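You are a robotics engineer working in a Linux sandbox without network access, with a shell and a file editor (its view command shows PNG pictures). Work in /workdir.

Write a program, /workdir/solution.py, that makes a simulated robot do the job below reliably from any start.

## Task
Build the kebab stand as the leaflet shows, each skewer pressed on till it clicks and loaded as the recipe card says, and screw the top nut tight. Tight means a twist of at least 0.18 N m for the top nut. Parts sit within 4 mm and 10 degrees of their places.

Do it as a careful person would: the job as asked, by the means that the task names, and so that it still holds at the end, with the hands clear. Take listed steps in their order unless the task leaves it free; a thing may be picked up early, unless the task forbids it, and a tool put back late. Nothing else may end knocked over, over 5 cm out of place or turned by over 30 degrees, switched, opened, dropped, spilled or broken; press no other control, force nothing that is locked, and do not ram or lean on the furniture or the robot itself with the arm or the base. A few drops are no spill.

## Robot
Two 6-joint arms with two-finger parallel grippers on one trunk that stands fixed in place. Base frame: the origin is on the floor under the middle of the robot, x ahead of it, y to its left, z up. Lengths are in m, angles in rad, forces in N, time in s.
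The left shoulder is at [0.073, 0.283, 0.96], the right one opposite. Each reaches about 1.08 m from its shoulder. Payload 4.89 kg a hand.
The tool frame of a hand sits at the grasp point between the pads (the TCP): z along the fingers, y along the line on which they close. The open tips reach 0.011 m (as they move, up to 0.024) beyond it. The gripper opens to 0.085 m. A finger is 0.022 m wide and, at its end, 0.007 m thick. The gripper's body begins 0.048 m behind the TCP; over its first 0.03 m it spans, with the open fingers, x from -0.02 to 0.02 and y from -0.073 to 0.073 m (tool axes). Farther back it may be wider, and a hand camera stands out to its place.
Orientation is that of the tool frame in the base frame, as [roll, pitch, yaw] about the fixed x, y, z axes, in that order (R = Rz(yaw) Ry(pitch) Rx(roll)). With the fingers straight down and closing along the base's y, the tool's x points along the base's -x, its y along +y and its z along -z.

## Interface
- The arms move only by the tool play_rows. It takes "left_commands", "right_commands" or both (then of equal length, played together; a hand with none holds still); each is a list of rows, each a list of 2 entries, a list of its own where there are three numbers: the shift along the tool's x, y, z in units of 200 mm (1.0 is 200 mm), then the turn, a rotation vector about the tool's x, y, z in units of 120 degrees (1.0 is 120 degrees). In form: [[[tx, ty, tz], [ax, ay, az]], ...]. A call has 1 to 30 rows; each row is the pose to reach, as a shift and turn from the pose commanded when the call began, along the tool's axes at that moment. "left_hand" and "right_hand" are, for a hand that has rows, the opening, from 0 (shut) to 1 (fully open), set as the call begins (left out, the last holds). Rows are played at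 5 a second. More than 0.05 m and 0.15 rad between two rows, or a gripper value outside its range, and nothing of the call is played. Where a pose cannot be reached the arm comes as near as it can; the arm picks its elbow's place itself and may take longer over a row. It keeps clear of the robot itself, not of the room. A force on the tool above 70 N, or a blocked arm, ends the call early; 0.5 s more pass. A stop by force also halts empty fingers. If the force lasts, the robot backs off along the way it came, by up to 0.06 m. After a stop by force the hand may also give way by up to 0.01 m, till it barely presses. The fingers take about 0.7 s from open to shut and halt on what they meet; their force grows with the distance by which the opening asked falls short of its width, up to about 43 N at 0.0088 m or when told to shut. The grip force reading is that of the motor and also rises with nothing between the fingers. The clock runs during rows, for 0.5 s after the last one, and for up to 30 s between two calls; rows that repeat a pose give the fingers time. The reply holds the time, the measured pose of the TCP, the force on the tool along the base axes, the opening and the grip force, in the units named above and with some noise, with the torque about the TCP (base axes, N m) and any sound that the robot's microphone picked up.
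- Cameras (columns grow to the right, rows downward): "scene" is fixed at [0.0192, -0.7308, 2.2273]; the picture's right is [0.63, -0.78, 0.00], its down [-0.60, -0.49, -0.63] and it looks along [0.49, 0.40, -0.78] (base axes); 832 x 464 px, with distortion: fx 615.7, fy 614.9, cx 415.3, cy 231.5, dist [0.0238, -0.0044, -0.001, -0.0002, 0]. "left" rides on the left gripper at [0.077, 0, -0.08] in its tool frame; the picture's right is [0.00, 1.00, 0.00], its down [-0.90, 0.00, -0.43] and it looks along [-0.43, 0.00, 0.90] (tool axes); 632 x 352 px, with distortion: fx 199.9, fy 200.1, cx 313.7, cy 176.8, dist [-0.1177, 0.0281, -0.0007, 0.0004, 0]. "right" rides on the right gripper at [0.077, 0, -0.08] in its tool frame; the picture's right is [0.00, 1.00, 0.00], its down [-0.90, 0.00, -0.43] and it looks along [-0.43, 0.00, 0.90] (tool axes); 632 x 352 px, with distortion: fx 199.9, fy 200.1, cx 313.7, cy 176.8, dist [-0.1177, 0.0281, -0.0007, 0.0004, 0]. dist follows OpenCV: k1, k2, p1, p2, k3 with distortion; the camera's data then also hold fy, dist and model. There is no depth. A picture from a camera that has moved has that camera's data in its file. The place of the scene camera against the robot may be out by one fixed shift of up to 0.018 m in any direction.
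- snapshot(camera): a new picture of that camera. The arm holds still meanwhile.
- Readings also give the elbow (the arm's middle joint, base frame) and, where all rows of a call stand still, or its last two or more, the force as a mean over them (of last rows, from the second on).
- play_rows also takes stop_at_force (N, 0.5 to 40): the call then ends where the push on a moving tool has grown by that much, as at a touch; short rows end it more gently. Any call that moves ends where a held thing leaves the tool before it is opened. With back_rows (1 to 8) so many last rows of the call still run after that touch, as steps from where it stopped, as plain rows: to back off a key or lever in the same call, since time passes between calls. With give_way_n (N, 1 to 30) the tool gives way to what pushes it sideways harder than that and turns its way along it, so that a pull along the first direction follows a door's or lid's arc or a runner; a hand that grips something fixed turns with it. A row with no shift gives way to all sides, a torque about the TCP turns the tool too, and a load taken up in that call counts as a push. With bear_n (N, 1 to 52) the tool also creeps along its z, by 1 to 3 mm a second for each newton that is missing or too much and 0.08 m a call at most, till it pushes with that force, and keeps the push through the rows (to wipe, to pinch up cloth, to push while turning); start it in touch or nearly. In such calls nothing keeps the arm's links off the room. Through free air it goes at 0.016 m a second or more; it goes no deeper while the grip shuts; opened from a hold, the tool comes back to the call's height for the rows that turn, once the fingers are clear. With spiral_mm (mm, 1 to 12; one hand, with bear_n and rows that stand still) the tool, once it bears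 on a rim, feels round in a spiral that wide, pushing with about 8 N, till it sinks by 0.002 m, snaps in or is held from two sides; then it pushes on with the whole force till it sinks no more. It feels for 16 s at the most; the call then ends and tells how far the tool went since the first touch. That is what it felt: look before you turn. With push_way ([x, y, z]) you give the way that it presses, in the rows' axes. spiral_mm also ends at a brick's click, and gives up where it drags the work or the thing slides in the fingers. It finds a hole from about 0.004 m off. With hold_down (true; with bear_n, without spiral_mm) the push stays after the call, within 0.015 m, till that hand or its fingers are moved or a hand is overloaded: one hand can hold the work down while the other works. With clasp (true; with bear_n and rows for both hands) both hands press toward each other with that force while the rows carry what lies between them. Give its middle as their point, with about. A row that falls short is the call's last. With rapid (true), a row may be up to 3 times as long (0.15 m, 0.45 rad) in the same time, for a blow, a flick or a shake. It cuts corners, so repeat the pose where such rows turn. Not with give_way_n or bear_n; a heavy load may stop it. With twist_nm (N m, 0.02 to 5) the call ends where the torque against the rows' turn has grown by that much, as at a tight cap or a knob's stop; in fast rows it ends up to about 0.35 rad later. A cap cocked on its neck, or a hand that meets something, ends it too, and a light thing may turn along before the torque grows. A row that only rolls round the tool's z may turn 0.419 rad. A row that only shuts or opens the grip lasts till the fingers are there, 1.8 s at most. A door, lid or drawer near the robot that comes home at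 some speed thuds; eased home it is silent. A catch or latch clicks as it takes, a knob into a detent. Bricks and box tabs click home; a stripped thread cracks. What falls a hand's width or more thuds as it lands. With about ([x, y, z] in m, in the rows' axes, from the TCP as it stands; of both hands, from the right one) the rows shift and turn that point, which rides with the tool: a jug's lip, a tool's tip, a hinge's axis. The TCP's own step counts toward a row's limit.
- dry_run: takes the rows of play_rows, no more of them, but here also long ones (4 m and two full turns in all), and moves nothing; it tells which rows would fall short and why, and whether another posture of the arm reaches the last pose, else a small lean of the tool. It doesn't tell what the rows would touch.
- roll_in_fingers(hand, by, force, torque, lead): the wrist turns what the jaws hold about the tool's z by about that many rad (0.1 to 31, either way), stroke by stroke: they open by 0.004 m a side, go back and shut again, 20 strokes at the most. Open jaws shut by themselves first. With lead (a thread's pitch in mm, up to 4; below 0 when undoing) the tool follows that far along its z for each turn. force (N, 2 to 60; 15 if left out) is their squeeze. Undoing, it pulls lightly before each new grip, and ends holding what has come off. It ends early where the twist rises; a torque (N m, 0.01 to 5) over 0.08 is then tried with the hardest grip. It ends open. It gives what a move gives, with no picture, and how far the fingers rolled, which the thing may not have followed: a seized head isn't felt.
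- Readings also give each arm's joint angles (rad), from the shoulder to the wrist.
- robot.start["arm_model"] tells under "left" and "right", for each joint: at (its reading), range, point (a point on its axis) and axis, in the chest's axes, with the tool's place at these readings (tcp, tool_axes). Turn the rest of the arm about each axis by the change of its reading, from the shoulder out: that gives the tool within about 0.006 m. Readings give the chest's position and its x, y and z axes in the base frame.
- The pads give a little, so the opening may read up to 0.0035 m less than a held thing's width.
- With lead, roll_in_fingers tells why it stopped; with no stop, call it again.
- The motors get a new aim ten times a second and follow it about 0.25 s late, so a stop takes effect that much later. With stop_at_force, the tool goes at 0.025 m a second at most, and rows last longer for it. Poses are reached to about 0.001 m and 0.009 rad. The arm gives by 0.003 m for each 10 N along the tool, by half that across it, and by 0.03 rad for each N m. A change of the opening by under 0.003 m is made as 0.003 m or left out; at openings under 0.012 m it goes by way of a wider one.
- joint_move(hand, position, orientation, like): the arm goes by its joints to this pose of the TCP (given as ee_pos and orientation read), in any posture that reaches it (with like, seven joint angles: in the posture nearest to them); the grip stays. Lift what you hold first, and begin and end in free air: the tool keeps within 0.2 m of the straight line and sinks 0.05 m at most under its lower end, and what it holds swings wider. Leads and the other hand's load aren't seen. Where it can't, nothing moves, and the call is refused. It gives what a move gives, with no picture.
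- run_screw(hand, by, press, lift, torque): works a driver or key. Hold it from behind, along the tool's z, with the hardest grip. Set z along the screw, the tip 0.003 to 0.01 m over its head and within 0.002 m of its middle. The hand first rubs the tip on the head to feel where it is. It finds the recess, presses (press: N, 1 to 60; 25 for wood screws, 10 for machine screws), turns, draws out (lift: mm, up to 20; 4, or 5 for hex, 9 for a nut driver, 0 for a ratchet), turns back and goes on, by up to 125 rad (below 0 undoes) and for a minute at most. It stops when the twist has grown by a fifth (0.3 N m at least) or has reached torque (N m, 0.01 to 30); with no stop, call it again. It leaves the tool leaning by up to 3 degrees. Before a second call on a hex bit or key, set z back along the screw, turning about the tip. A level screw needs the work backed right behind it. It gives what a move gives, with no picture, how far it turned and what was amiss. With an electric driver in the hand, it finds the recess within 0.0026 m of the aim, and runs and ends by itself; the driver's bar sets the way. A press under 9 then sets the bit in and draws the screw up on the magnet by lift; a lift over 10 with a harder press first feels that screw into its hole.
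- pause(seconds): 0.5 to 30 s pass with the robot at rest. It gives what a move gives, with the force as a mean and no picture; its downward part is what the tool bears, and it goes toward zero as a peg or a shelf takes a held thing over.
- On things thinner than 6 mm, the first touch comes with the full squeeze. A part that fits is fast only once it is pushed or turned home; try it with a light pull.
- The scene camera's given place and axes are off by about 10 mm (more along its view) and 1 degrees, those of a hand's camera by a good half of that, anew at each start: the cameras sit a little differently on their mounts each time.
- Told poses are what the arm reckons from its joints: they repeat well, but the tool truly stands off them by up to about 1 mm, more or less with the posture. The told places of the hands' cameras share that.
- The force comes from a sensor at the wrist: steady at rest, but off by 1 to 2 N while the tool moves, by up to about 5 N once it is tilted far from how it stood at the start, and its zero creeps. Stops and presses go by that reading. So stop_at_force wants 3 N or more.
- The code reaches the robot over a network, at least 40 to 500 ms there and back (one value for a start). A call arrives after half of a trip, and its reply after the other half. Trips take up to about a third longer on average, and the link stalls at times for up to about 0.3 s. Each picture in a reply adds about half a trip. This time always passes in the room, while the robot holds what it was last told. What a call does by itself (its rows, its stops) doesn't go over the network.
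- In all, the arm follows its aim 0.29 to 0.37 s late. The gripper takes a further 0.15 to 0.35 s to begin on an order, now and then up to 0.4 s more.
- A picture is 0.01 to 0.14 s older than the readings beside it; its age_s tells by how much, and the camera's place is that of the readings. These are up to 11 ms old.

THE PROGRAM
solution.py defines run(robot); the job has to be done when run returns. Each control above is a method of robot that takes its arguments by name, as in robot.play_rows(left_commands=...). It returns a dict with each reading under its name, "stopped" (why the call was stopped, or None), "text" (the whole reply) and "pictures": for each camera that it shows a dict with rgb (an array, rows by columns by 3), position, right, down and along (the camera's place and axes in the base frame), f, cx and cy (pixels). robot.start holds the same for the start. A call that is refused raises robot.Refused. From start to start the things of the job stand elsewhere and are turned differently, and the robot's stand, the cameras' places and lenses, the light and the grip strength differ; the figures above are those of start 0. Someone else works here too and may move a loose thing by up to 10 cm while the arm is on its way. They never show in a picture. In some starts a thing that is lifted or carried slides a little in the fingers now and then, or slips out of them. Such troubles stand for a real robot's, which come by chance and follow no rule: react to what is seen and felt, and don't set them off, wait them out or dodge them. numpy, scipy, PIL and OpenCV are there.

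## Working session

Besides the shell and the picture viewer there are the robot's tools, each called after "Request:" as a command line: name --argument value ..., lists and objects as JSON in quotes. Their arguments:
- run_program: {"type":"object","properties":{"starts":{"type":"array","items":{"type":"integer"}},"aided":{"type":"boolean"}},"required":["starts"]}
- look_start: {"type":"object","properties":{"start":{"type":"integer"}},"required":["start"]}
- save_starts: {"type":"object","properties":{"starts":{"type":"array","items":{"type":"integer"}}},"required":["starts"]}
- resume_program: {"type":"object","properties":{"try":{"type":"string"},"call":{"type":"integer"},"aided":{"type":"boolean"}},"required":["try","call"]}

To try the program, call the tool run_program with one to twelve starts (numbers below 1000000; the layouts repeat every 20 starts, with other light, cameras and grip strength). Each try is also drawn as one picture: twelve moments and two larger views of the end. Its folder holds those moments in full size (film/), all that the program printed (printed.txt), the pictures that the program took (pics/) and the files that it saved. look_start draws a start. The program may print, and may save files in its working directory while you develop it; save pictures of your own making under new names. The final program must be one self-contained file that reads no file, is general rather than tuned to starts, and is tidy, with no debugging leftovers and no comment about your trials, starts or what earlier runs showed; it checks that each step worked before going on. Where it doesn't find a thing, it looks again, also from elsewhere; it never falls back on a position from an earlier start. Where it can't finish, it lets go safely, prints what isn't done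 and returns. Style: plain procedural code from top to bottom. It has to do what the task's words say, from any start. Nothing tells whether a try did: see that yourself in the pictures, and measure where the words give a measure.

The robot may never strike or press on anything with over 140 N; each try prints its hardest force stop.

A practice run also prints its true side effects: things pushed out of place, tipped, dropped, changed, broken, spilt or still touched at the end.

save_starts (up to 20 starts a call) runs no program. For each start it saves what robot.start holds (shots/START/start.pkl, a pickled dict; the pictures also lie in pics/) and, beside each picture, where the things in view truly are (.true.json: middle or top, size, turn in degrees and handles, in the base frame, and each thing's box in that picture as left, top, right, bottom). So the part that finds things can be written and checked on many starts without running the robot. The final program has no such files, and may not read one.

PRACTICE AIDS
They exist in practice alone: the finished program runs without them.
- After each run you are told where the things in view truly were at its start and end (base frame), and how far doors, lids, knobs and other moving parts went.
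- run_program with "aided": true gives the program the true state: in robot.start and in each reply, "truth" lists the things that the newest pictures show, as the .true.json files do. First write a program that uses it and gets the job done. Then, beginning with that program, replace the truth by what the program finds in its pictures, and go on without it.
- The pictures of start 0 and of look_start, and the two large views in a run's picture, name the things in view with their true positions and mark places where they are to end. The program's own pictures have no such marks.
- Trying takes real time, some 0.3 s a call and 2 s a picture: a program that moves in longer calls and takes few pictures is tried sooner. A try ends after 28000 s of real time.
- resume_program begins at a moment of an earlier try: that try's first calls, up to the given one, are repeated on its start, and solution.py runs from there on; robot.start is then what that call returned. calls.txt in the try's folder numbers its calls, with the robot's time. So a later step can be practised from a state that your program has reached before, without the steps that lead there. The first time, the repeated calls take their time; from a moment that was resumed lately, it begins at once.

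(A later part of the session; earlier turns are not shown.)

```bash
cd /workdir; cat src/b_vision.py
```

```text
# ---------------------------------------------------------------- pictures

def make_view(hand, picture, tool, width):
    """A picture with its camera, balanced on the table's colour, and a mask of what the fingers leave free."""
    axes = Rotation.from_matrix(np.column_stack([picture["right"], picture["down"], picture["along"]]))
    view = SimpleNamespace(
        hand=hand, tool=tool, axes=axes.as_matrix(), position=np.array(picture["position"]),
        focal=np.array([picture["f"], picture["fy"]]), centre=np.array([picture["cx"], picture["cy"]]),
        dist=picture["dist"], rgb=picture["rgb"].astype(np.float32))
    mask = np.ones(view.rgb.shape[:2], np.uint8)
    mask[-40:] = 0
    pad = width / 2
    sections = [(0.013, pad - 0.001, pad + 0.010, finger_reach(width) + 0.002),     # half width, y from, y to, z
                (0.014, pad - 0.001, pad + 0.018, -0.015), (0.021, 0.0, pad + 0.036, -0.05)]
    for side, pair in itertools.product((1, -1), zip(sections, sections[1:])):
        corners = [(x, side * y, z) for half, inner, outer, z in pair for x in (-half, half) for y in (inner, outer)]
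        pixels = project(view, apply(tool, corners))
        cv2.fillConvexPoly(mask, cv2.convexHull(pixels.astype(np.int32)), 0)
    view.mask = cv2.erode(mask, np.ones((7, 7)), borderValue=0)

    pixels = project(view, ground_grid(0.01, TABLE))
    colours = sample(view.rgb, pixels)[sample(view.mask, pixels) > 0] + 1
    redness = np.log(colours[:, 0] / colours[:, 2])
    table = np.median(colours[redness < np.percentile(redness, 10) + 0.15], 0)
    job.casts[hand].append(table / table[2])
    view.rgb *= (TABLE_COLOUR / np.median(job.casts[hand], 0) / table[2]).astype(np.float32)
    return view


def camera(view, mount=None):
    """Place and axes of a view's camera, corrected for how it sits on its mount."""
    mount = job.mount[view.hand] if mount is None else mount
    return view.position + view.axes @ mount[:3], view.axes @ Rotation.from_rotvec(mount[3:]).as_matrix()


def project(view, points, mount=None):
    position, axes = camera(view, mount)
    local = (np.asarray(points) - position) @ axes
    flat = local[..., :2] / np.maximum(local[..., 2:], 1e-6)
    flat /= np.maximum(np.linalg.norm(flat, axis=-1, keepdims=True) / 2.4, 1)
    x, y = flat[..., 0], flat[..., 1]
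    k1, k2, p1, p2, k3 = view.dist
    r2 = x * x + y * y
    radial = 1 + r2 * (k1 + r2 * (k2 + r2 * k3))
    bent = np.stack([x * radial + 2 * p1 * x * y + p2 * (r2 + 2 * x * x),
                     y * radial + p1 * (r2 + 2 * y * y) + 2 * p2 * x * y], -1)
    return bent * view.focal + view.centre


def sample(image, pixels):
    grid = pixels.reshape(len(pixels), -1, 2).astype(np.float32)
    values = cv2.remap(image, grid, None, cv2.INTER_LINEAR)
    return values.reshape(pixels.shape[:-1] + image.shape[2:])


def ground_grid(step, height, area=WORK_AREA):
    xs, ys = np.arange(area[0], area[1], step), np.arange(area[2], area[3], step)
    return np.stack(np.broadcast_arrays(xs[:, None], ys[None, :], height), -1)


def colour_classes(rgb):
    hue, saturation, value = np.moveaxis(cv2.cvtColor(rgb, cv2.COLOR_RGB2HSV), -1, 0)

    def hues(first, last, least_saturation):
        return ((hue - first) % 360 < last - first) & (saturation > least_saturation)

    return {
        "table": hues(200, 230, 0.27) & (value > 0.22) | hues(185, 230, 0.14) & (value > 0.7),
        "corn": hues(38, 60, 0.25) & (value > 0.3),
        "onion": hues(265, 340, 0.08) & (value > 0.15),
        "courgette": hues(61, 160, 0.16),
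        "tomato": hues(-15, 14, 0.33) & (value > 0.36),
        "cup": hues(0, 30, 0.5) & (value < 0.5),
        "rack": hues(20, 38, 0.24) & (saturation < 0.56),
        "handle": hues(170, 198, 0.52),
        "grey": (saturation < 0.27) & (value > 0.3),
        "dark": (value < 0.3) & (rgb[..., 2] > 0.9 * rgb[..., 0]),
    }


# ---------------------------------------------------------------- finding things roughly

CELL = 0.002


def colour_maps(views, height, area=WORK_AREA):
    """For each colour class, a map of the level at this height: the share of the views that show it there."""
    grid = ground_grid(CELL, height, area)
    maps, total = {}, np.zeros(grid.shape[:2])
    for view in views:
        pixels = project(view, grid)
        offset = camera(view)[0] - grid
        distance = np.linalg.norm(offset, axis=-1)
        weight = sample(view.mask, pixels) * (offset[..., 2] / distance) ** 3
        total += weight
        for name, shown in colour_classes(sample(view.rgb, pixels)).items():
            maps[name] = maps.get(name, 0) + weight * shown
    maps = {name: (summed / np.maximum(total, 0.02)).astype(np.float32) for name, summed in maps.items()}
    return dict(maps, grid=grid, seen=total > 0.02)


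def mean_under(image, stencil, reach):
    """The mean of a map under a stencil, given as a test on x and y, for each place of the stencil."""
    steps = np.arange(-round(reach / CELL), round(reach / CELL) + 1) * CELL
    kernel = stencil(steps[:, None], steps[None, :]).astype(np.float32)
    return cv2.filter2D(image, -1, kernel / kernel.sum(), borderType=cv2.BORDER_CONSTANT)


def ring_mean(image, inner, outer):
    return mean_under(image, lambda x, y: (np.hypot(x, y) >= inner) & (np.hypot(x, y) <= outer), outer)


def bar_mean(image, yaws, start, end, half_width):
    def bars(x, y):
        along = np.array([x * np.cos(yaw) + y * np.sin(yaw) for yaw in yaws])
        across = np.array([y * np.cos(yaw) - x * np.sin(yaw) for yaw in yaws])
        return ((along >= start) & (along <= end) & (abs(across) <= half_width)).any(0)

    return mean_under(image, bars, end + half_width)


def likeness(kind, maps):
    """How much each place of the maps looks like a thing of this kind, and the thing's yaw there."""
    if kind == "stand":
        yaws = np.radians(np.arange(0, 360, 6))
        pan = ring_mean(1 - maps["table"], 0.06, 0.09) * (0.5 + ring_mean(maps["table"], 0.095, 0.11)) / 1.5
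        scores = [pan * bar_mean(maps["handle"], [yaw], 0.112, 0.148, 0.01) for yaw in yaws]
    elif kind == "board":
        yaws = np.radians(np.arange(0, 180, 3))
        covered = sum(maps[name] for name in FOODS + ("grey",)).clip(0, 1) * maps["seen"]
        scores = [2.3 * bar_mean(covered, [yaw], -0.15, 0.15, 0.125)
                  - 1.3 * bar_mean(1 - maps["table"], [yaw], -0.175, 0.175, 0.15) for yaw in yaws]
    elif kind == "rack":
        yaws = np.radians(np.arange(0, 180, 4))
        scores = [bar_mean(maps["rack"], [yaw], -0.075, 0.075, 0.025) for yaw in yaws]
    elif kind == "holder":
        yaws = np.radians(np.arange(0, 120, 5))
        scores = [bar_mean(maps["grey"], yaw + PEG_ANGLES - PEG_ANGLES[0], 0, 0.058, 0.004)
                  - 1.5 * bar_mean(1 - maps["table"], yaw + PEG_ANGLES - PEG_ANGLES[0] + np.pi, 0.025, 0.06, 0.012)
                  for yaw in yaws]
    else:
        yaws, radius = [0.0], SIZE[kind][0]
        colour = maps[{"nut": "dark", "skewer": "grey"}.get(kind, kind)]
        scores = [ring_mean(colour, {"corn": 0.016}.get(kind, 0.005), radius)
                  - 1.5 * ring_mean(colour, radius + 0.012, radius + 0.02)]
    return np.max(scores, 0), np.asarray(yaws)[np.argmax(scores, 0)]


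def candidates(kind, maps, count, allowed=True):
    """The likeliest places of things of a kind, best first, as (score, x and y, yaw)."""
    score, yaw = likeness(kind, maps)
    score = np.nan_to_num(score) * allowed
    found = []
    for _ in range(count):
        cell = np.unravel_index(score.argmax(), score.shape)
        place = maps["grid"][cell][:2]
        found.append((score[cell], place, yaw[cell]))
        score[np.linalg.norm(maps["grid"][..., :2] - place, axis=-1) < 0.035] = 0
    return found


def board_distance(points):
    """How far points lie outside the cutting board; below zero on it."""
    local = (points[..., :2] - job.board[:2, 3]) @ job.board[:2, :2]
    return (abs(local) - [0.15, 0.125]).max(-1)


def find_table(maps, things=()):
    """Note the cutting board, the table's front and side edges, and the line where the signs stand on it."""
    _, place, yaw = candidates("board", maps, 1)[0]
    job.board = frame([*place, TABLE], yaw)
    grid = maps["grid"]
    blue = ndimage.binary_opening(maps["table"] > 0.5, np.ones((5, 3))) | (board_distance(grid) < 0.005)
    labels = ndimage.label(blue)[0]
    blue = labels == 1 + np.bincount(labels.ravel())[1:].argmax()
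    columns = np.flatnonzero(blue.sum(0) > 0.12 / CELL)
    job.table = (np.median(grid[blue.argmax(0)[columns], 0, 0]), grid[0, columns[0], 1], grid[0, columns[-1], 1])
    free = (maps["table"] > 0.35) | (board_distance(grid) < 0.01) | (table_margin(grid) < 0.01)
    for thing in things:
        free |= np.linalg.norm(grid[..., :2] - thing.pose[:2, 3], axis=-1) < SIZE[thing.kind][0] + 0.004
    labels = ndimage.label(ndimage.binary_opening(~free, np.ones((15, 15))))[0]
    signs = np.isin(labels, labels[-1]) & (labels > 0)
    signs[-1] = True
    job.signs = grid[signs.argmax(0), np.arange(grid.shape[1])]


def table_margin(points):
    """How far points lie within the table's front and side edges."""
    front, right, left = job.table
    return np.minimum(points[..., 0] - front, np.minimum(points[..., 1] - right, left - points[..., 1]))


def sign_margin(points):
    """How far points lie in front of the signs."""
    return np.interp(points[..., 1], job.signs[:, 1], job.signs[:, 0]) - points[..., 0]


def on_table(points):
    return (table_margin(points) > -0.005) & (sign_margin(points) > 0)


# ---------------------------------------------------------------- calibrating a hand's camera

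def find_hole(view, guess, reach):
    """The pixel of the dark hole in a piece of food whose top is near this point, or None."""
    step, edge = 0.0005, 24
    grid = ground_grid(step, guess[2], np.repeat(guess[:2], 2) + (reach + edge * step) * np.array([-1, 1, -1, 1]))
    pixels = project(view, grid)
    offset = camera(view)[0] - guess
    if offset[2] < 0.62 * np.linalg.norm(offset):
        return None
    light = sample(view.rgb, pixels).max(-1) + 0.01
    middle = ndimage.gaussian_filter(light, 5)
    darkness = 1 - middle / ndimage.gaussian_filter(light, 9)
    around = np.min([np.roll(middle, shift, (0, 1)) for shift in np.round(18 * heading(np.arange(8) * np.pi / 4))
                     [:, :2].astype(int)], 0)
    likely = (darkness == ndimage.maximum_filter(darkness, 5)) * (around - middle)
    likely *= ndimage.minimum_filter(sample(view.mask, pixels), 2 * edge - 8)
    likely = np.pad(likely[edge:-edge, edge:-edge], edge)
    row, column = np.unravel_index(likely.argmax(), likely.shape)
    if likely.max() < 0.04:
        return None
    shift = [peak_offset(*darkness[row - 1:row + 2, column]), peak_offset(*darkness[row, column - 1:column + 2]), 0]
    return project(view, grid[row, column] + step * np.array(shift))


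def peak_offset(before, peak, after):
    return np.clip(0.5 * (after - before) / np.maximum(2 * peak - before - after, 1e-9), -0.5, 0.5)


def calibrate(hand, views, foods):
    """Find how the camera sits on its mount, from the holes in the food as seen from many sides."""
    heights = np.array([SIZE[food.kind][1] for food in foods]) - HOLE_SHADE
    tops = np.array([food.pose[:3, 3] for food in foods]) + heights[:, None] * UP
    unknowns = np.concatenate([job.mount[hand], tops.ravel()])
    for reach, level_weight in ((0.022, 0), (0.01, 0), (0.004, 600)):
        holes = [[find_hole(view, point, reach) for point in unknowns[6:].reshape(-1, 3)] for view in views]
        seen = [[index for index, hole in enumerate(row) if hole is not None] for row in holes]
        pixels = np.array([hole for row in holes for hole in row if hole is not None])
        if len(pixels) < 20:
            raise Trouble(f"the {hand} camera sees too little of the food to be calibrated")

        def errors(values):
            points = values[6:].reshape(-1, 3)
            expected = [project(view, points[indices], values[:6]) for view, indices in zip(views, seen)]
            bases = points[:, 2] - heights
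            return np.concatenate([(np.concatenate(expected) - pixels).ravel(), 5 * values[:6],
                                   5 * (points - tops).ravel(), level_weight * (bases - nearest_level(bases))])

        result = least_squares(errors, unknowns, loss="cauchy", f_scale=60 * reach, x_scale=0.001, max_nfev=40)
        unknowns = result.x
        job.mount[hand] = unknowns[:6]
    if np.median(abs(result.fun[:pixels.size])) > 0.3:
        raise Trouble(f"the pictures of the {hand} camera do not agree with each other")


def nearest_level(height):
    return np.where(height > (TABLE + BOARD) / 2, BOARD, TABLE)


# ---------------------------------------------------------------- measuring things by their edges

DARKER = (-0.4, -0.4, -0.2)
GREY_ON_BLUE = (1.4, 0.0, -0.83)
INSIDE = {  # weights of red, green and blue that make a thing stand out from what lies round it
    "corn": (0.5, 0.5, -1.0), "onion": (1.2, -1.4, 0.2), "courgette": (-0.2, 1.3, -1.1),
    "tomato": (1.0, -0.5, -0.5), "cup": (1.0, -0.3, -0.7), "handle": (-1.3, 1.0, 0.0),
    "nut": (0.2, -0.2, -0.8), "foot": (-0.62, 0.0, 1.0),
}


def circle(radius, height, weights, count, depth=0.0, centre=(0, 0, 0)):
    """Edge points: place, outward normal, depth of the wall below, and two sets of colour weights."""
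    normals = heading(np.arange(count) * 2 * np.pi / count)
    return edge_rows(np.add(centre, radius * normals + height * UP), normals, depth, weights)


def straight(start, end, weights, count, depth=0.0):
    """Edge points along a line that has the thing on its left."""
    normal = np.cross(np.subtract(end, start), UP)
    return edge_rows(np.linspace(start, end, count), normal / np.linalg.norm(normal), depth, weights)


def edge_rows(points, normals, depth, weights):
    rows = np.zeros((len(points), 13))
    rows[:, :3], rows[:, 3:6], rows[:, 6], rows[:, 7:] = points, normals, depth, np.resize(weights, 6)
    return rows


def turned_copies(rows, count):
    copies = []
    for step in range(count):
        turn = frame(0, step * 2 * np.pi / count)
        copies.append(np.column_stack([apply(turn, rows[:, :3]), apply(turn, rows[:, 3:6]), rows[:, 6:]]))
    return np.concatenate(copies)


def outline(kind):
    """The edges by which a thing of this kind is measured."""
    radius, height = SIZE[kind]
    if kind in FOODS:
        parts = [circle(radius, height, INSIDE[kind], 48, depth=height), circle(0.0045, height, DARKER, 20)]
    elif kind == "skewer":
        parts = [circle(radius, FOOT_HEIGHT, (GREY_ON_BLUE, INSIDE["foot"]), 40)]
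    elif kind == "cup":
        parts = [circle(radius, height, INSIDE["cup"], 48, depth=height), circle(0.0033, height, DARKER, 16)]
    elif kind == "nut":
        parts = [turned_copies(straight((0.016, -0.006, height), (0.016, 0.006, height), INSIDE["nut"], 7, 0.012), 6)]
    elif kind == "holder":
        arm = [circle(0.0085, 0.003, GREY_ON_BLUE, 16, centre=(PEG_RADIUS, 0, 0))[np.r_[0:6, 11:16]],
               straight((0.018, -0.004, 0.003), (0.041, -0.004, 0.003), GREY_ON_BLUE, 8),
               straight((0.041, 0.004, 0.003), (0.018, 0.004, 0.003), GREY_ON_BLUE, 8)]
        parts = [turned_copies(np.concatenate(arm), 3), circle(radius, height, GREY_ON_BLUE, 24),
                 circle(0.0033, height, DARKER, 16)]
    else:
        near, far, half, top = 0.109, 0.144, 0.0125, 0.024
        parts = [circle(radius, 0.02, GREY_ON_BLUE, 120)[4:-3],
                 straight((near, -half, top), (far, -half, top), INSIDE["handle"], 16, depth=0.011),
                 straight((far, half, top), (near, half, top), INSIDE["handle"], 16, depth=0.011)]
    return np.concatenate(parts)


def visible_edges(rows, pose, view, blockers):
    """Those edge points that the view shows: their rows, places, and normals in the picture."""
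    points, normals = apply(pose, rows[:, :3]), rows[:, 3:6] @ pose[:3, :3].T
    eye = camera(view)[0]
    facing = np.sum((eye - points) * normals, 1) > 0
    points -= (facing * rows[:, 6])[:, None] * pose[:3, 2]
    pixels = project(view, points)
    tangents = project(view, points + 1e-4 * np.cross(pose[:3, 2], normals)) - pixels
    across = tangents[:, ::-1] * [1, -1] / np.maximum(np.linalg.norm(tangents, axis=1, keepdims=True), 1e-12)
    across *= np.sign(np.sum((project(view, points + 1e-4 * normals) - pixels) * across, 1))[:, None]
    distance = np.linalg.norm(points - eye, axis=1)
    along = (points - eye) / distance[:, None] @ (blockers[:, :3] - eye).T
    miss = np.sum((blockers[:, :3] - eye) ** 2, 1) - along ** 2
    hidden = ((miss < (blockers[:, 3] + 0.002) ** 2) & (along > 0) & (along < distance[:, None] - 0.01)).any(1)
    shown = (sample(view.mask, pixels) > 0) & ~hidden
    return rows[shown], points[shown], across[shown]


def edge_strength(rows, view, pixels, across):
    """How sharply the colour turns into the thing's at these pixels, given as [edge point, trial, 2]."""
    step = 0.75 * across[:, None]
    change = sample(view.rgb, pixels - step) - sample(view.rgb, pixels + step)
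    return np.einsum("ntc,nkc->ntk", change, rows[:, 7:].reshape(-1, 2, 3)).max(-1)


def search_pose(rows, pose, views, blockers, reach, yaws=(0.0,)):
    """The best of the poses that lie within this reach of the given one and are turned by one of the yaws."""
    shifts = ground_grid(max(reach / 12, 0.0007), 0.0, reach * np.array([-1, 1.01, -1, 1.01])).reshape(-1, 3)
    best = (-np.inf, pose)
    for yaw in yaws:
        trial, score = pose @ frame(0, yaw), np.zeros(len(shifts))
        for view in views:
            shown, points, across = visible_edges(rows, trial, view, blockers)
            if len(shown):
                strength = edge_strength(shown, view, project(view, points[:, None] + shifts), across)
                score += np.tanh(strength / 0.06).sum(0)
        if score.max() > best[0]:
            best = (score.max(), frame(shifts[score.argmax()]) @ trial)
    return best[1]


def fit_pose(rows, pose, views, blockers, freedoms):
    """Slide and turn a thing till its edges lie on those in the views.

    Each freedom is a shift and a turn about the thing's origin, in the base's axes. Returns the pose, the
    share of the visible edge that was found, and how many edge points that is.
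    """
    freedoms, offsets, pose = np.array(freedoms, float), np.linspace(-3, 3, 13), pose.copy()
    for tolerance in (2.0, 1.5, 1.0, 0.7, 0.6, 0.6):
        misses, slopes, weights = [np.zeros(0)], [np.zeros((0, len(freedoms)))], [np.zeros(0)]
        for view in views:
            shown, points, across = visible_edges(rows, pose, view, blockers)
            if not len(shown):
                continue
            pixels = project(view, points)
            strength = edge_strength(shown, view, pixels[:, None] + offsets[:, None] * across[:, None], across)
            peak = 1 + (strength * np.exp(-(offsets / (2.5 * tolerance)) ** 2 / 2))[:, 1:-1].argmax(1)
            around = [strength[np.arange(len(peak)), peak + step] for step in (-1, 0, 1)]
            misses.append(offsets[peak] + 0.5 * peak_offset(*around))
            weights.append(np.clip(around[1] / 0.03 - 0.3, 0, 1))
            motion = freedoms[:, :3] + np.cross(freedoms[:, 3:], (points - pose[:3, 3])[:, None])
            moved = project(view, points[:, None] + 1e-5 * motion) - pixels[:, None]
            slopes.append(np.einsum("nfc,nc->nf", moved, across) / 1e-5)
        misses, slopes, weights = map(np.concatenate, (misses, slopes, weights))
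        robust = weights / (1 + (misses / tolerance) ** 2) ** 2
        damping = np.diag(np.where(freedoms[:, :3].any(1), 1e5, 10))
        step = np.linalg.solve(slopes.T * robust @ slopes + damping, slopes.T @ (robust * misses)) @ freedoms
        pose[:3, :3] = Rotation.from_rotvec(step[3:]).as_matrix() @ pose[:3, :3]
        pose[:3, 3] += step[:3]
    found = np.sum(weights * (abs(misses) < 1.2))
    return pose, found / max(len(misses), 1), found
```

```bash
cd /workdir; for f in lib data v1 v2 shp base helpers e8; do echo "#### $f"; cat dev/$f.py; done
```

```text
#### lib
import sys,glob,pickle,numpy as np
from data import *
from mont import mont
def load(*parts):
    src=''.join(open(f).read() for f in sorted(glob.glob('/workdir/src/[a-y]_*.py')) if not parts or f.split('/')[-1][0] in parts)
    open('/tmp/built_%s.py'%''.join(parts),'w').write(src)
    sys.path.insert(0,'/tmp'); return __import__('built_%s'%''.join(parts))
def reset(S):
    S.job.mount={h:np.zeros(6) for h in S.SIDE}; S.job.casts={h:[] for h in S.SIDE}
np.set_printoptions(suppress=True,precision=4,linewidth=200)
KIND={'kebab':'stand','butter':'cup','three-armed':'holder','upright':'skewer'}
def kind_of(t): n=t['name'].split()[0]; return KIND.get(n,n)
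#### data
import pickle, glob, numpy as np
def survey(s):
    d='../runs/%s_start%d/log.pkl'%('011' if s<10 else '012',s)
    return pickle.load(open(d,'rb'))
def truths(L):
    T={}
    for l in L:
        for t in l['r']['truth']: T[tuple(t['centre'])]=t
    return list(T.values())
#### v1
from lib import *
import time,cv2
from types import SimpleNamespace as NS
S=load('a','b')
ims=[]
for s in [int(a) for a in sys.argv[1:]] or range(20):
    reset(S); L=survey(s); T=truths(L); t0=time.time()
    S.job.mount=pickle.load(open('/tmp/mount%d.pkl'%s,'rb'))[0]
    V=[S.make_view(l['cam'],l['pic'],l['T'],0.085) for l in L]
    maps=S.colour_maps(V,0.76); low=S.colour_maps(V,0.743); out=[]
    S.find_table(low)
    things=[]
    for k in S.FOODS+('stand','rack','holder','cup','nut'):
        n=3 if k in S.FOODS else 1
        c=S.candidates(k,low if k=='holder' else maps,n+1,S.on_table(maps['grid']))
        tr=[t for t in T if kind_of(t)==k]
        for sc,p,y in c[:n]:
            things.append(NS(kind=k,pose=S.frame([*p,0.744 if k in S.FOODS else 0.74],y)))
            if tr and min(np.hypot(*(t['centre'][:2]-p)) for t in tr)>{'stand':0.04,'holder':0.02}.get(k,0.015): print('   MISS',k,p)
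        out.append('%s %.2f/%.2f'%(k[:3],c[n-1][0],c[n][0]))
    print(s,' '.join(out),'t %.1f'%(time.time()-t0),np.round(S.job.table,3))
    S.find_table(low,things)
    pickle.dump((S.job.mount,things,S.job.signs,S.job.board,S.job.table),open('/tmp/mount%d.pkl'%s,'wb'))
    maps=low; top=S.on_table(maps['grid'])
    im=np.stack([maps['grey']+maps['tomato']+maps['corn']+maps['onion'],maps['grey']+maps['corn']+maps['courgette']+maps['handle'],maps['table']*0.7+maps['grey']+maps['onion']],-1).clip(0,1)*(120+135*top[...,None])
    im[abs(S.board_distance(maps['grid']))<0.001]=(255,0,0)
    ims.append(im[::-1,::-1].astype(np.uint8))
mont(ims,5,0.45,labels=list(range(20)))
# card
S.job.mount=pickle.load(open('/tmp/mount18.pkl','rb'))[0]; l=survey(18)[12]; v=S.make_view('left',l['pic'],l['T'],0.085)
sg=pickle.load(open('/tmp/mount18.pkl','rb'))[2]; x0=np.interp(0.13,sg[:,1],sg[:,0]); print(x0)
h=np.arange(0.3,-0.02,-0.0005); y=np.arange(0.35,-0.1,-0.0005)
P=np.stack(np.broadcast_arrays(x0+0.5*h[:,None],y[None],0.74+0.866*h[:,None]),-1)
cv2.imwrite('/tmp/card.png',(S.sample(v.rgb,S.project(v,P))*255).clip(0,255).astype(np.uint8)[...,::-1])
#### v2
from shp import *
import cv2
S=load('a','b'); acc=collections.defaultdict(list); E=collections.defaultdict(list); ims=[]
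NOB=np.array([[0,0,0,0.001]]); I=np.eye(6)
for s in range(20):
    reset(S); L=survey(s); T=truths(L)
    S.job.mount,things,*_=pickle.load(open('/tmp/mount%d.pkl'%s,'rb'))
    V=[S.make_view(l['cam'],l['pic'],l['T'],0.085) for l in L]
    rack=[t for t in things if t.kind=='rack'][0]
    for k in (-1,0,1): things.append(S.SimpleNamespace(kind='skewer',pose=rack.pose@S.frame([0.05*k,0,0.005])))
    for t in things:
        if t.kind=='rack': continue
        rows=S.outline(t.kind)
        for h in S.SIDE:
            vs=[v for v in V if v.hand==h and (S.camera(v)[0]-t.pose[:3,3])[2]/np.linalg.norm(S.camera(v)[0]-t.pose[:3,3])>0.78 and len(S.visible_edges(rows,t.pose,v,NOB)[0])>0.6*len(rows)]
            if len(vs)<(3 if t.kind in S.FOODS else 1): continue
            yaws={'nut':np.radians(np.arange(0,60,6)),'holder':np.radians([-3,0,3]),'stand':np.radians([-4,-2,0,2,4])}.get(t.kind,(0,))
            p=S.search_pose(rows,t.pose,vs,NOB,0.008,yaws)
            fr=I[:5] if t.kind in S.FOODS else I[[0,1,5]] if t.kind in('nut','holder','stand') else I[:2]
            p,q,n=S.fit_pose(rows,p,vs,NOB,fr)
            tr=[u for u in T if kind_of(u)==t.kind]; e=[np.nan]*4; flat=True
            if tr:
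                u=min(tr,key=lambda u:np.hypot(*(u['centre'][:2]-p[:2,3]))); c=np.array(u['centre']); a=np.radians(u['yaw']); ey=0
                if t.kind=='stand': c-=0.0295*S.heading(a); ey=S.wrap(S.yaw_of(p)-a)
                if t.kind=='holder': c-=0.013*S.heading(a+np.pi/2); ey=S.wrap(S.yaw_of(p)-a-np.pi/2,2*np.pi/3)
                mid=S.apply(p,[0,0,S.SIZE[t.kind][1]/2]); flat=u['tilt']<1
                if t.kind in S.FOODS: ey=S.lean_of(p)-np.radians(u['tilt'])
                if np.hypot(*(mid-c)[:2])<0.02: e=[*(mid-c)*1000,np.degrees(ey)]
            E[t.kind+('' if flat else ' lean')].append([*e,q])
            if flat and q>0.6:
                if t.kind in S.FOODS: p=S.fit_pose(rows,S.frame([*p[:2,3],S.nearest_level(p[2,3])]),vs,NOB,I[:2])[0]
                shape_stats(S,rows,p,vs,NOB,acc,t.kind)
            if t.kind=='nut' and h=='right':
                v=min(vs,key=lambda v:np.linalg.norm(S.camera(v)[0]-p[:3,3])); g=S.ground_grid(0.0003,0.028,(-0.024,0.024,-0.024,0.024))
                ims.append((S.sample(v.rgb,S.project(v,S.apply(p,g)))*450).clip(0,255).astype(np.uint8))
for k,e in sorted(E.items()):
    e=np.array(e); print(k,len(e),'mean',np.nanmean(e,0).round(2),'sd',np.nanstd(e,0).round(2),'max',np.nanmax(abs(e),0).round(1)[:4],'minq %.2f'%e[:,4].min())
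report(acc); mont(ims,10,1.0)
#### shp
from lib import *
import collections
def shape_stats(S,rows,pose,views,blockers,acc,tag):
    """collect edge misses with slopes for outward / upward / depth changes, grouped by part"""
    offsets=np.linspace(-3,3,13)
    for view in views:
        shown,points,across=S.visible_edges(rows,pose,view,blockers)
        if not len(shown): continue
        px=S.project(view,points)
        st=S.edge_strength(shown,view,px[:,None]+offsets[:,None]*across[:,None],across)
        pk=1+(st*np.exp(-(offsets/2.5)**2/2))[:,1:-1].argmax(1); ar=[st[np.arange(len(pk)),pk+k] for k in(-1,0,1)]
        miss=offsets[pk]+0.5*S.peak_offset(*ar)
        n=shown[:,3:6]@pose[:3,:3].T
        so=np.sum((S.project(view,points+1e-5*n)-px)*across,1)/1e-5; su=np.sum((S.project(view,points+1e-5*S.UP)-px)*across,1)/1e-5
        low=(points[:,2]<S.apply(pose,shown[:,:3])[:,2]-1e-4)
        for i in range(len(shown)):
            if ar[1][i]>0.025: acc[(tag,round(shown[i,2],4),round(shown[i,7],2),round(float(np.hypot(*shown[i,:2])),3) if tag in('holder',) and np.hypot(*shown[i,:2])<0.013 else bool(np.hypot(*shown[i,:2])>0.043) if tag=='holder' else 0,bool(low[i]))].append((miss[i],so[i],su[i],ar[1][i]))
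def report(acc):
    from scipy.optimize import least_squares
    for k in sorted(acc,key=str):
        a=np.array(acc[k])
        if len(a)<30: continue
        r=least_squares(lambda x:a[:,1:3]@x/1000-a[:,0],[0,0],loss='cauchy',f_scale=0.4)
        print(k,len(a),'out mm %.2f up mm %.2f'%tuple(r.x),'med px %.2f'%np.median(abs(r.fun)),'strength',np.percentile(a[:,3],[10,50]).round(2))
#### base
import numpy as np, cv2, pickle, time
from scipy.spatial.transform import Rotation as Rot

def pose(p, R):
    T = np.eye(4); T[:3,:3] = R; T[:3,3] = p
    return T
def tool_pose(r, hand):
    return pose(r[hand+'_ee_pos'], Rot.from_euler('xyz', r[hand+'_orientation']).as_matrix())
DOWN = np.diag([-1.,1.,-1.])
def ori(yaw=0., tilt=0.):
    """yaw about base z; tilt>0: fingers point away from the camera side (camera low), <0 camera high"""
    return Rot.from_euler('z', yaw).as_matrix() @ Rot.from_euler('y', -tilt).as_matrix() @ DOWN
class S: pass
st = S()
def init(robot):
    st.robot = robot; st.r = robot.start
    st.cmd = {h: tool_pose(robot.start, h) for h in ('left','right')}
def rows_to(T0, Ts):
    out=[]
    for T in Ts:
        D = np.linalg.inv(T0) @ T
        out.append([(D[:3,3]/0.2).tolist(), (Rot.from_matrix(D[:3,:3]).as_rotvec()/np.radians(120)).tolist()])
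    return out
def line(T0, T1, step=0.04, astep=0.12):
    rv = Rot.from_matrix(T0[:3,:3].T @ T1[:3,:3]).as_rotvec()
    n = int(max(1, np.ceil(np.linalg.norm(T1[:3,3]-T0[:3,3])/step), np.ceil(np.linalg.norm(rv)/astep)))
    return [pose(T0[:3,3]+(T1[:3,3]-T0[:3,3])*k/n, T0[:3,:3] @ Rot.from_rotvec(rv*k/n).as_matrix()) for k in range(1,n+1)]
def play(hand, Ts, grip=None, **kw):
    for i in range(0,len(Ts),20):
        part = Ts[i:i+20]
        a = {hand+'_commands': rows_to(st.cmd[hand], part)}
        if grip is not None: a[hand+'_hand'] = float(grip)
        t=time.time()
        r = st.robot.play_rows(**a, **kw)
        st.r = r; st.dt=time.time()-t
        if r['stopped'] or kw:
            st.cmd[hand] = tool_pose(r, hand)
            if r['stopped']: break
        else: st.cmd[hand] = part[-1]
    return r
def goto(hand, p, R, grip=None, step=0.04, hold=1, **kw):
    T = pose(p,R)
    r = play(hand, line(st.cmd[hand], T, step)+[T]*hold, grip, **kw)
    M = tool_pose(r,hand)
    print('goto',hand,np.round(p,4),'err mm',np.round((M[:3,3]-p)*1000,1),'rot mrad',np.round(Rot.from_matrix(M[:3,:3]@R.T).as_rotvec()*1000,1),'F',r[hand+'_wrist_force'],'w',r[hand+'_gripper_width'],r[hand+'_gripper_force'],'stop',r['stopped'],'t',r['clock'],'real %.1f'%st.dt,list(r.get('pictures',{})))
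    return r
LOG=[]
def snap(cam, tag=''):
    t=time.time()
    r = st.robot.snapshot(camera=cam)
    st.r=r
    LOG.append(dict(tag=tag, cam=cam, r={k:v for k,v in r.items() if k!='pictures'}, pic=dict(r['pictures'][cam])))
    print('snap',len(LOG)-1,cam,tag,'real %.1f'%(time.time()-t))
    return r
def dump():
    pickle.dump(LOG, open('log.pkl','wb'))
#### helpers
def show(r,h):
    ex=[l[:60] if l.startswith('stopped in') else l for l in r['text'].split('\n') if not l.startswith(('left','right','chest','clock'))]
    print('   ',r['clock'],r[h+'_ee_pos'],r[h+'_orientation'],'F',r[h+'_wrist_force'],'T',r[h+'_ft_torque'],'w',r[h+'_gripper_width'],r[h+'_gripper_force'],ex)
def stay(h,n=3,grip=None,**kw):
    r=play(h,[st.cmd[h]]*n,grip,**kw); show(r,h); return r
def up(h,dz,grip=None):
    T=st.cmd[h].copy(); T[2,3]+=dz
    r=play(h,line(st.cmd[h],T,0.02)+[T],grip); st.cmd[h]=tool_pose(r,h); show(r,h)
def truth(cam,name):
    r=snap(cam,name)
    l=[t for t in r['truth'] if t['name'].startswith(name)]
    print('TRUTH',[(t['name'],t['centre'],t['yaw'],t['tilt']) for t in l]); return l
def post(cam):
    s=truth(cam,'kebab')[0]; a=np.radians(s['yaw'])
    return np.array(s['centre'][:2]) - 0.0295*np.array([np.cos(a),np.sin(a)]), a
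#### e8
def goto5(h,p,cur):
    p=np.array(p,float); a=cur[h]
    n=int(max(1,np.ceil(np.linalg.norm(p[:3]-a[:3])/0.04),np.ceil(np.hypot(*(p[3:]-a[3:]))/0.13)))
    Ts=[pose(q[:3],ori(q[3],q[4])) for q in np.linspace(a,p,n+1)[1:]]
    r=play(h,Ts+Ts[-1:]); cur[h]=p
    e=np.linalg.norm(np.array(r[h+'_ee_pos'])-p[:3])
    if e>0.002 or r['stopped']: print('ERR',h,p,e,r['stopped'])
    return r
def run(robot):
    init(robot)
    cur={h:np.array([*robot.start[h+'_ee_pos'],0,0]) for h in('left','right')}
    goto5('left',[0.5,0.5,1.05,0,0],cur)
    for p in ([0.68,-0.52,1.03,0,0],[0.78,-0.32,1.0,0,0],[0.70,-0.12,1.03,0,0.1],[0.72,0.02,1.0,-0.9,0],[0.72,0.02,0.98,-1.9,-0.1],[0.72,0.05,0.98,0,0.35],[0.72,0.05,0.98,1.2,0.],[0.74,0.05,0.98,2.2,-0.1],[0.78,0.05,0.98,3.0,-0.5]):
        r=goto5('right',p,cur); snap('right',str(p)); LOG[-1]['T']=tool_pose(r,'right'); LOG[-1]['q']=r['right_joint angles']
    goto5('right',[0.5,-0.5,1.05,0,0],cur)
    for p in ([0.68,0.42,1.03,0,0],[0.74,0.28,1.0,0.9,0],[0.76,0.25,0.98,1.9,-0.1],[0.78,0.15,1.02,0,0.75],[0.76,0.05,1.0,0,0.0],[0.76,0.22,0.98,-1.2,0.],[0.78,0.22,0.98,-2.2,-0.1],[0.84,0.22,0.98,-3.0,-0.5]):
        r=goto5('left',p,cur); snap('left',str(p)); LOG[-1]['T']=tool_pose(r,'left'); LOG[-1]['q']=r['left_joint angles']
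    dump()
```

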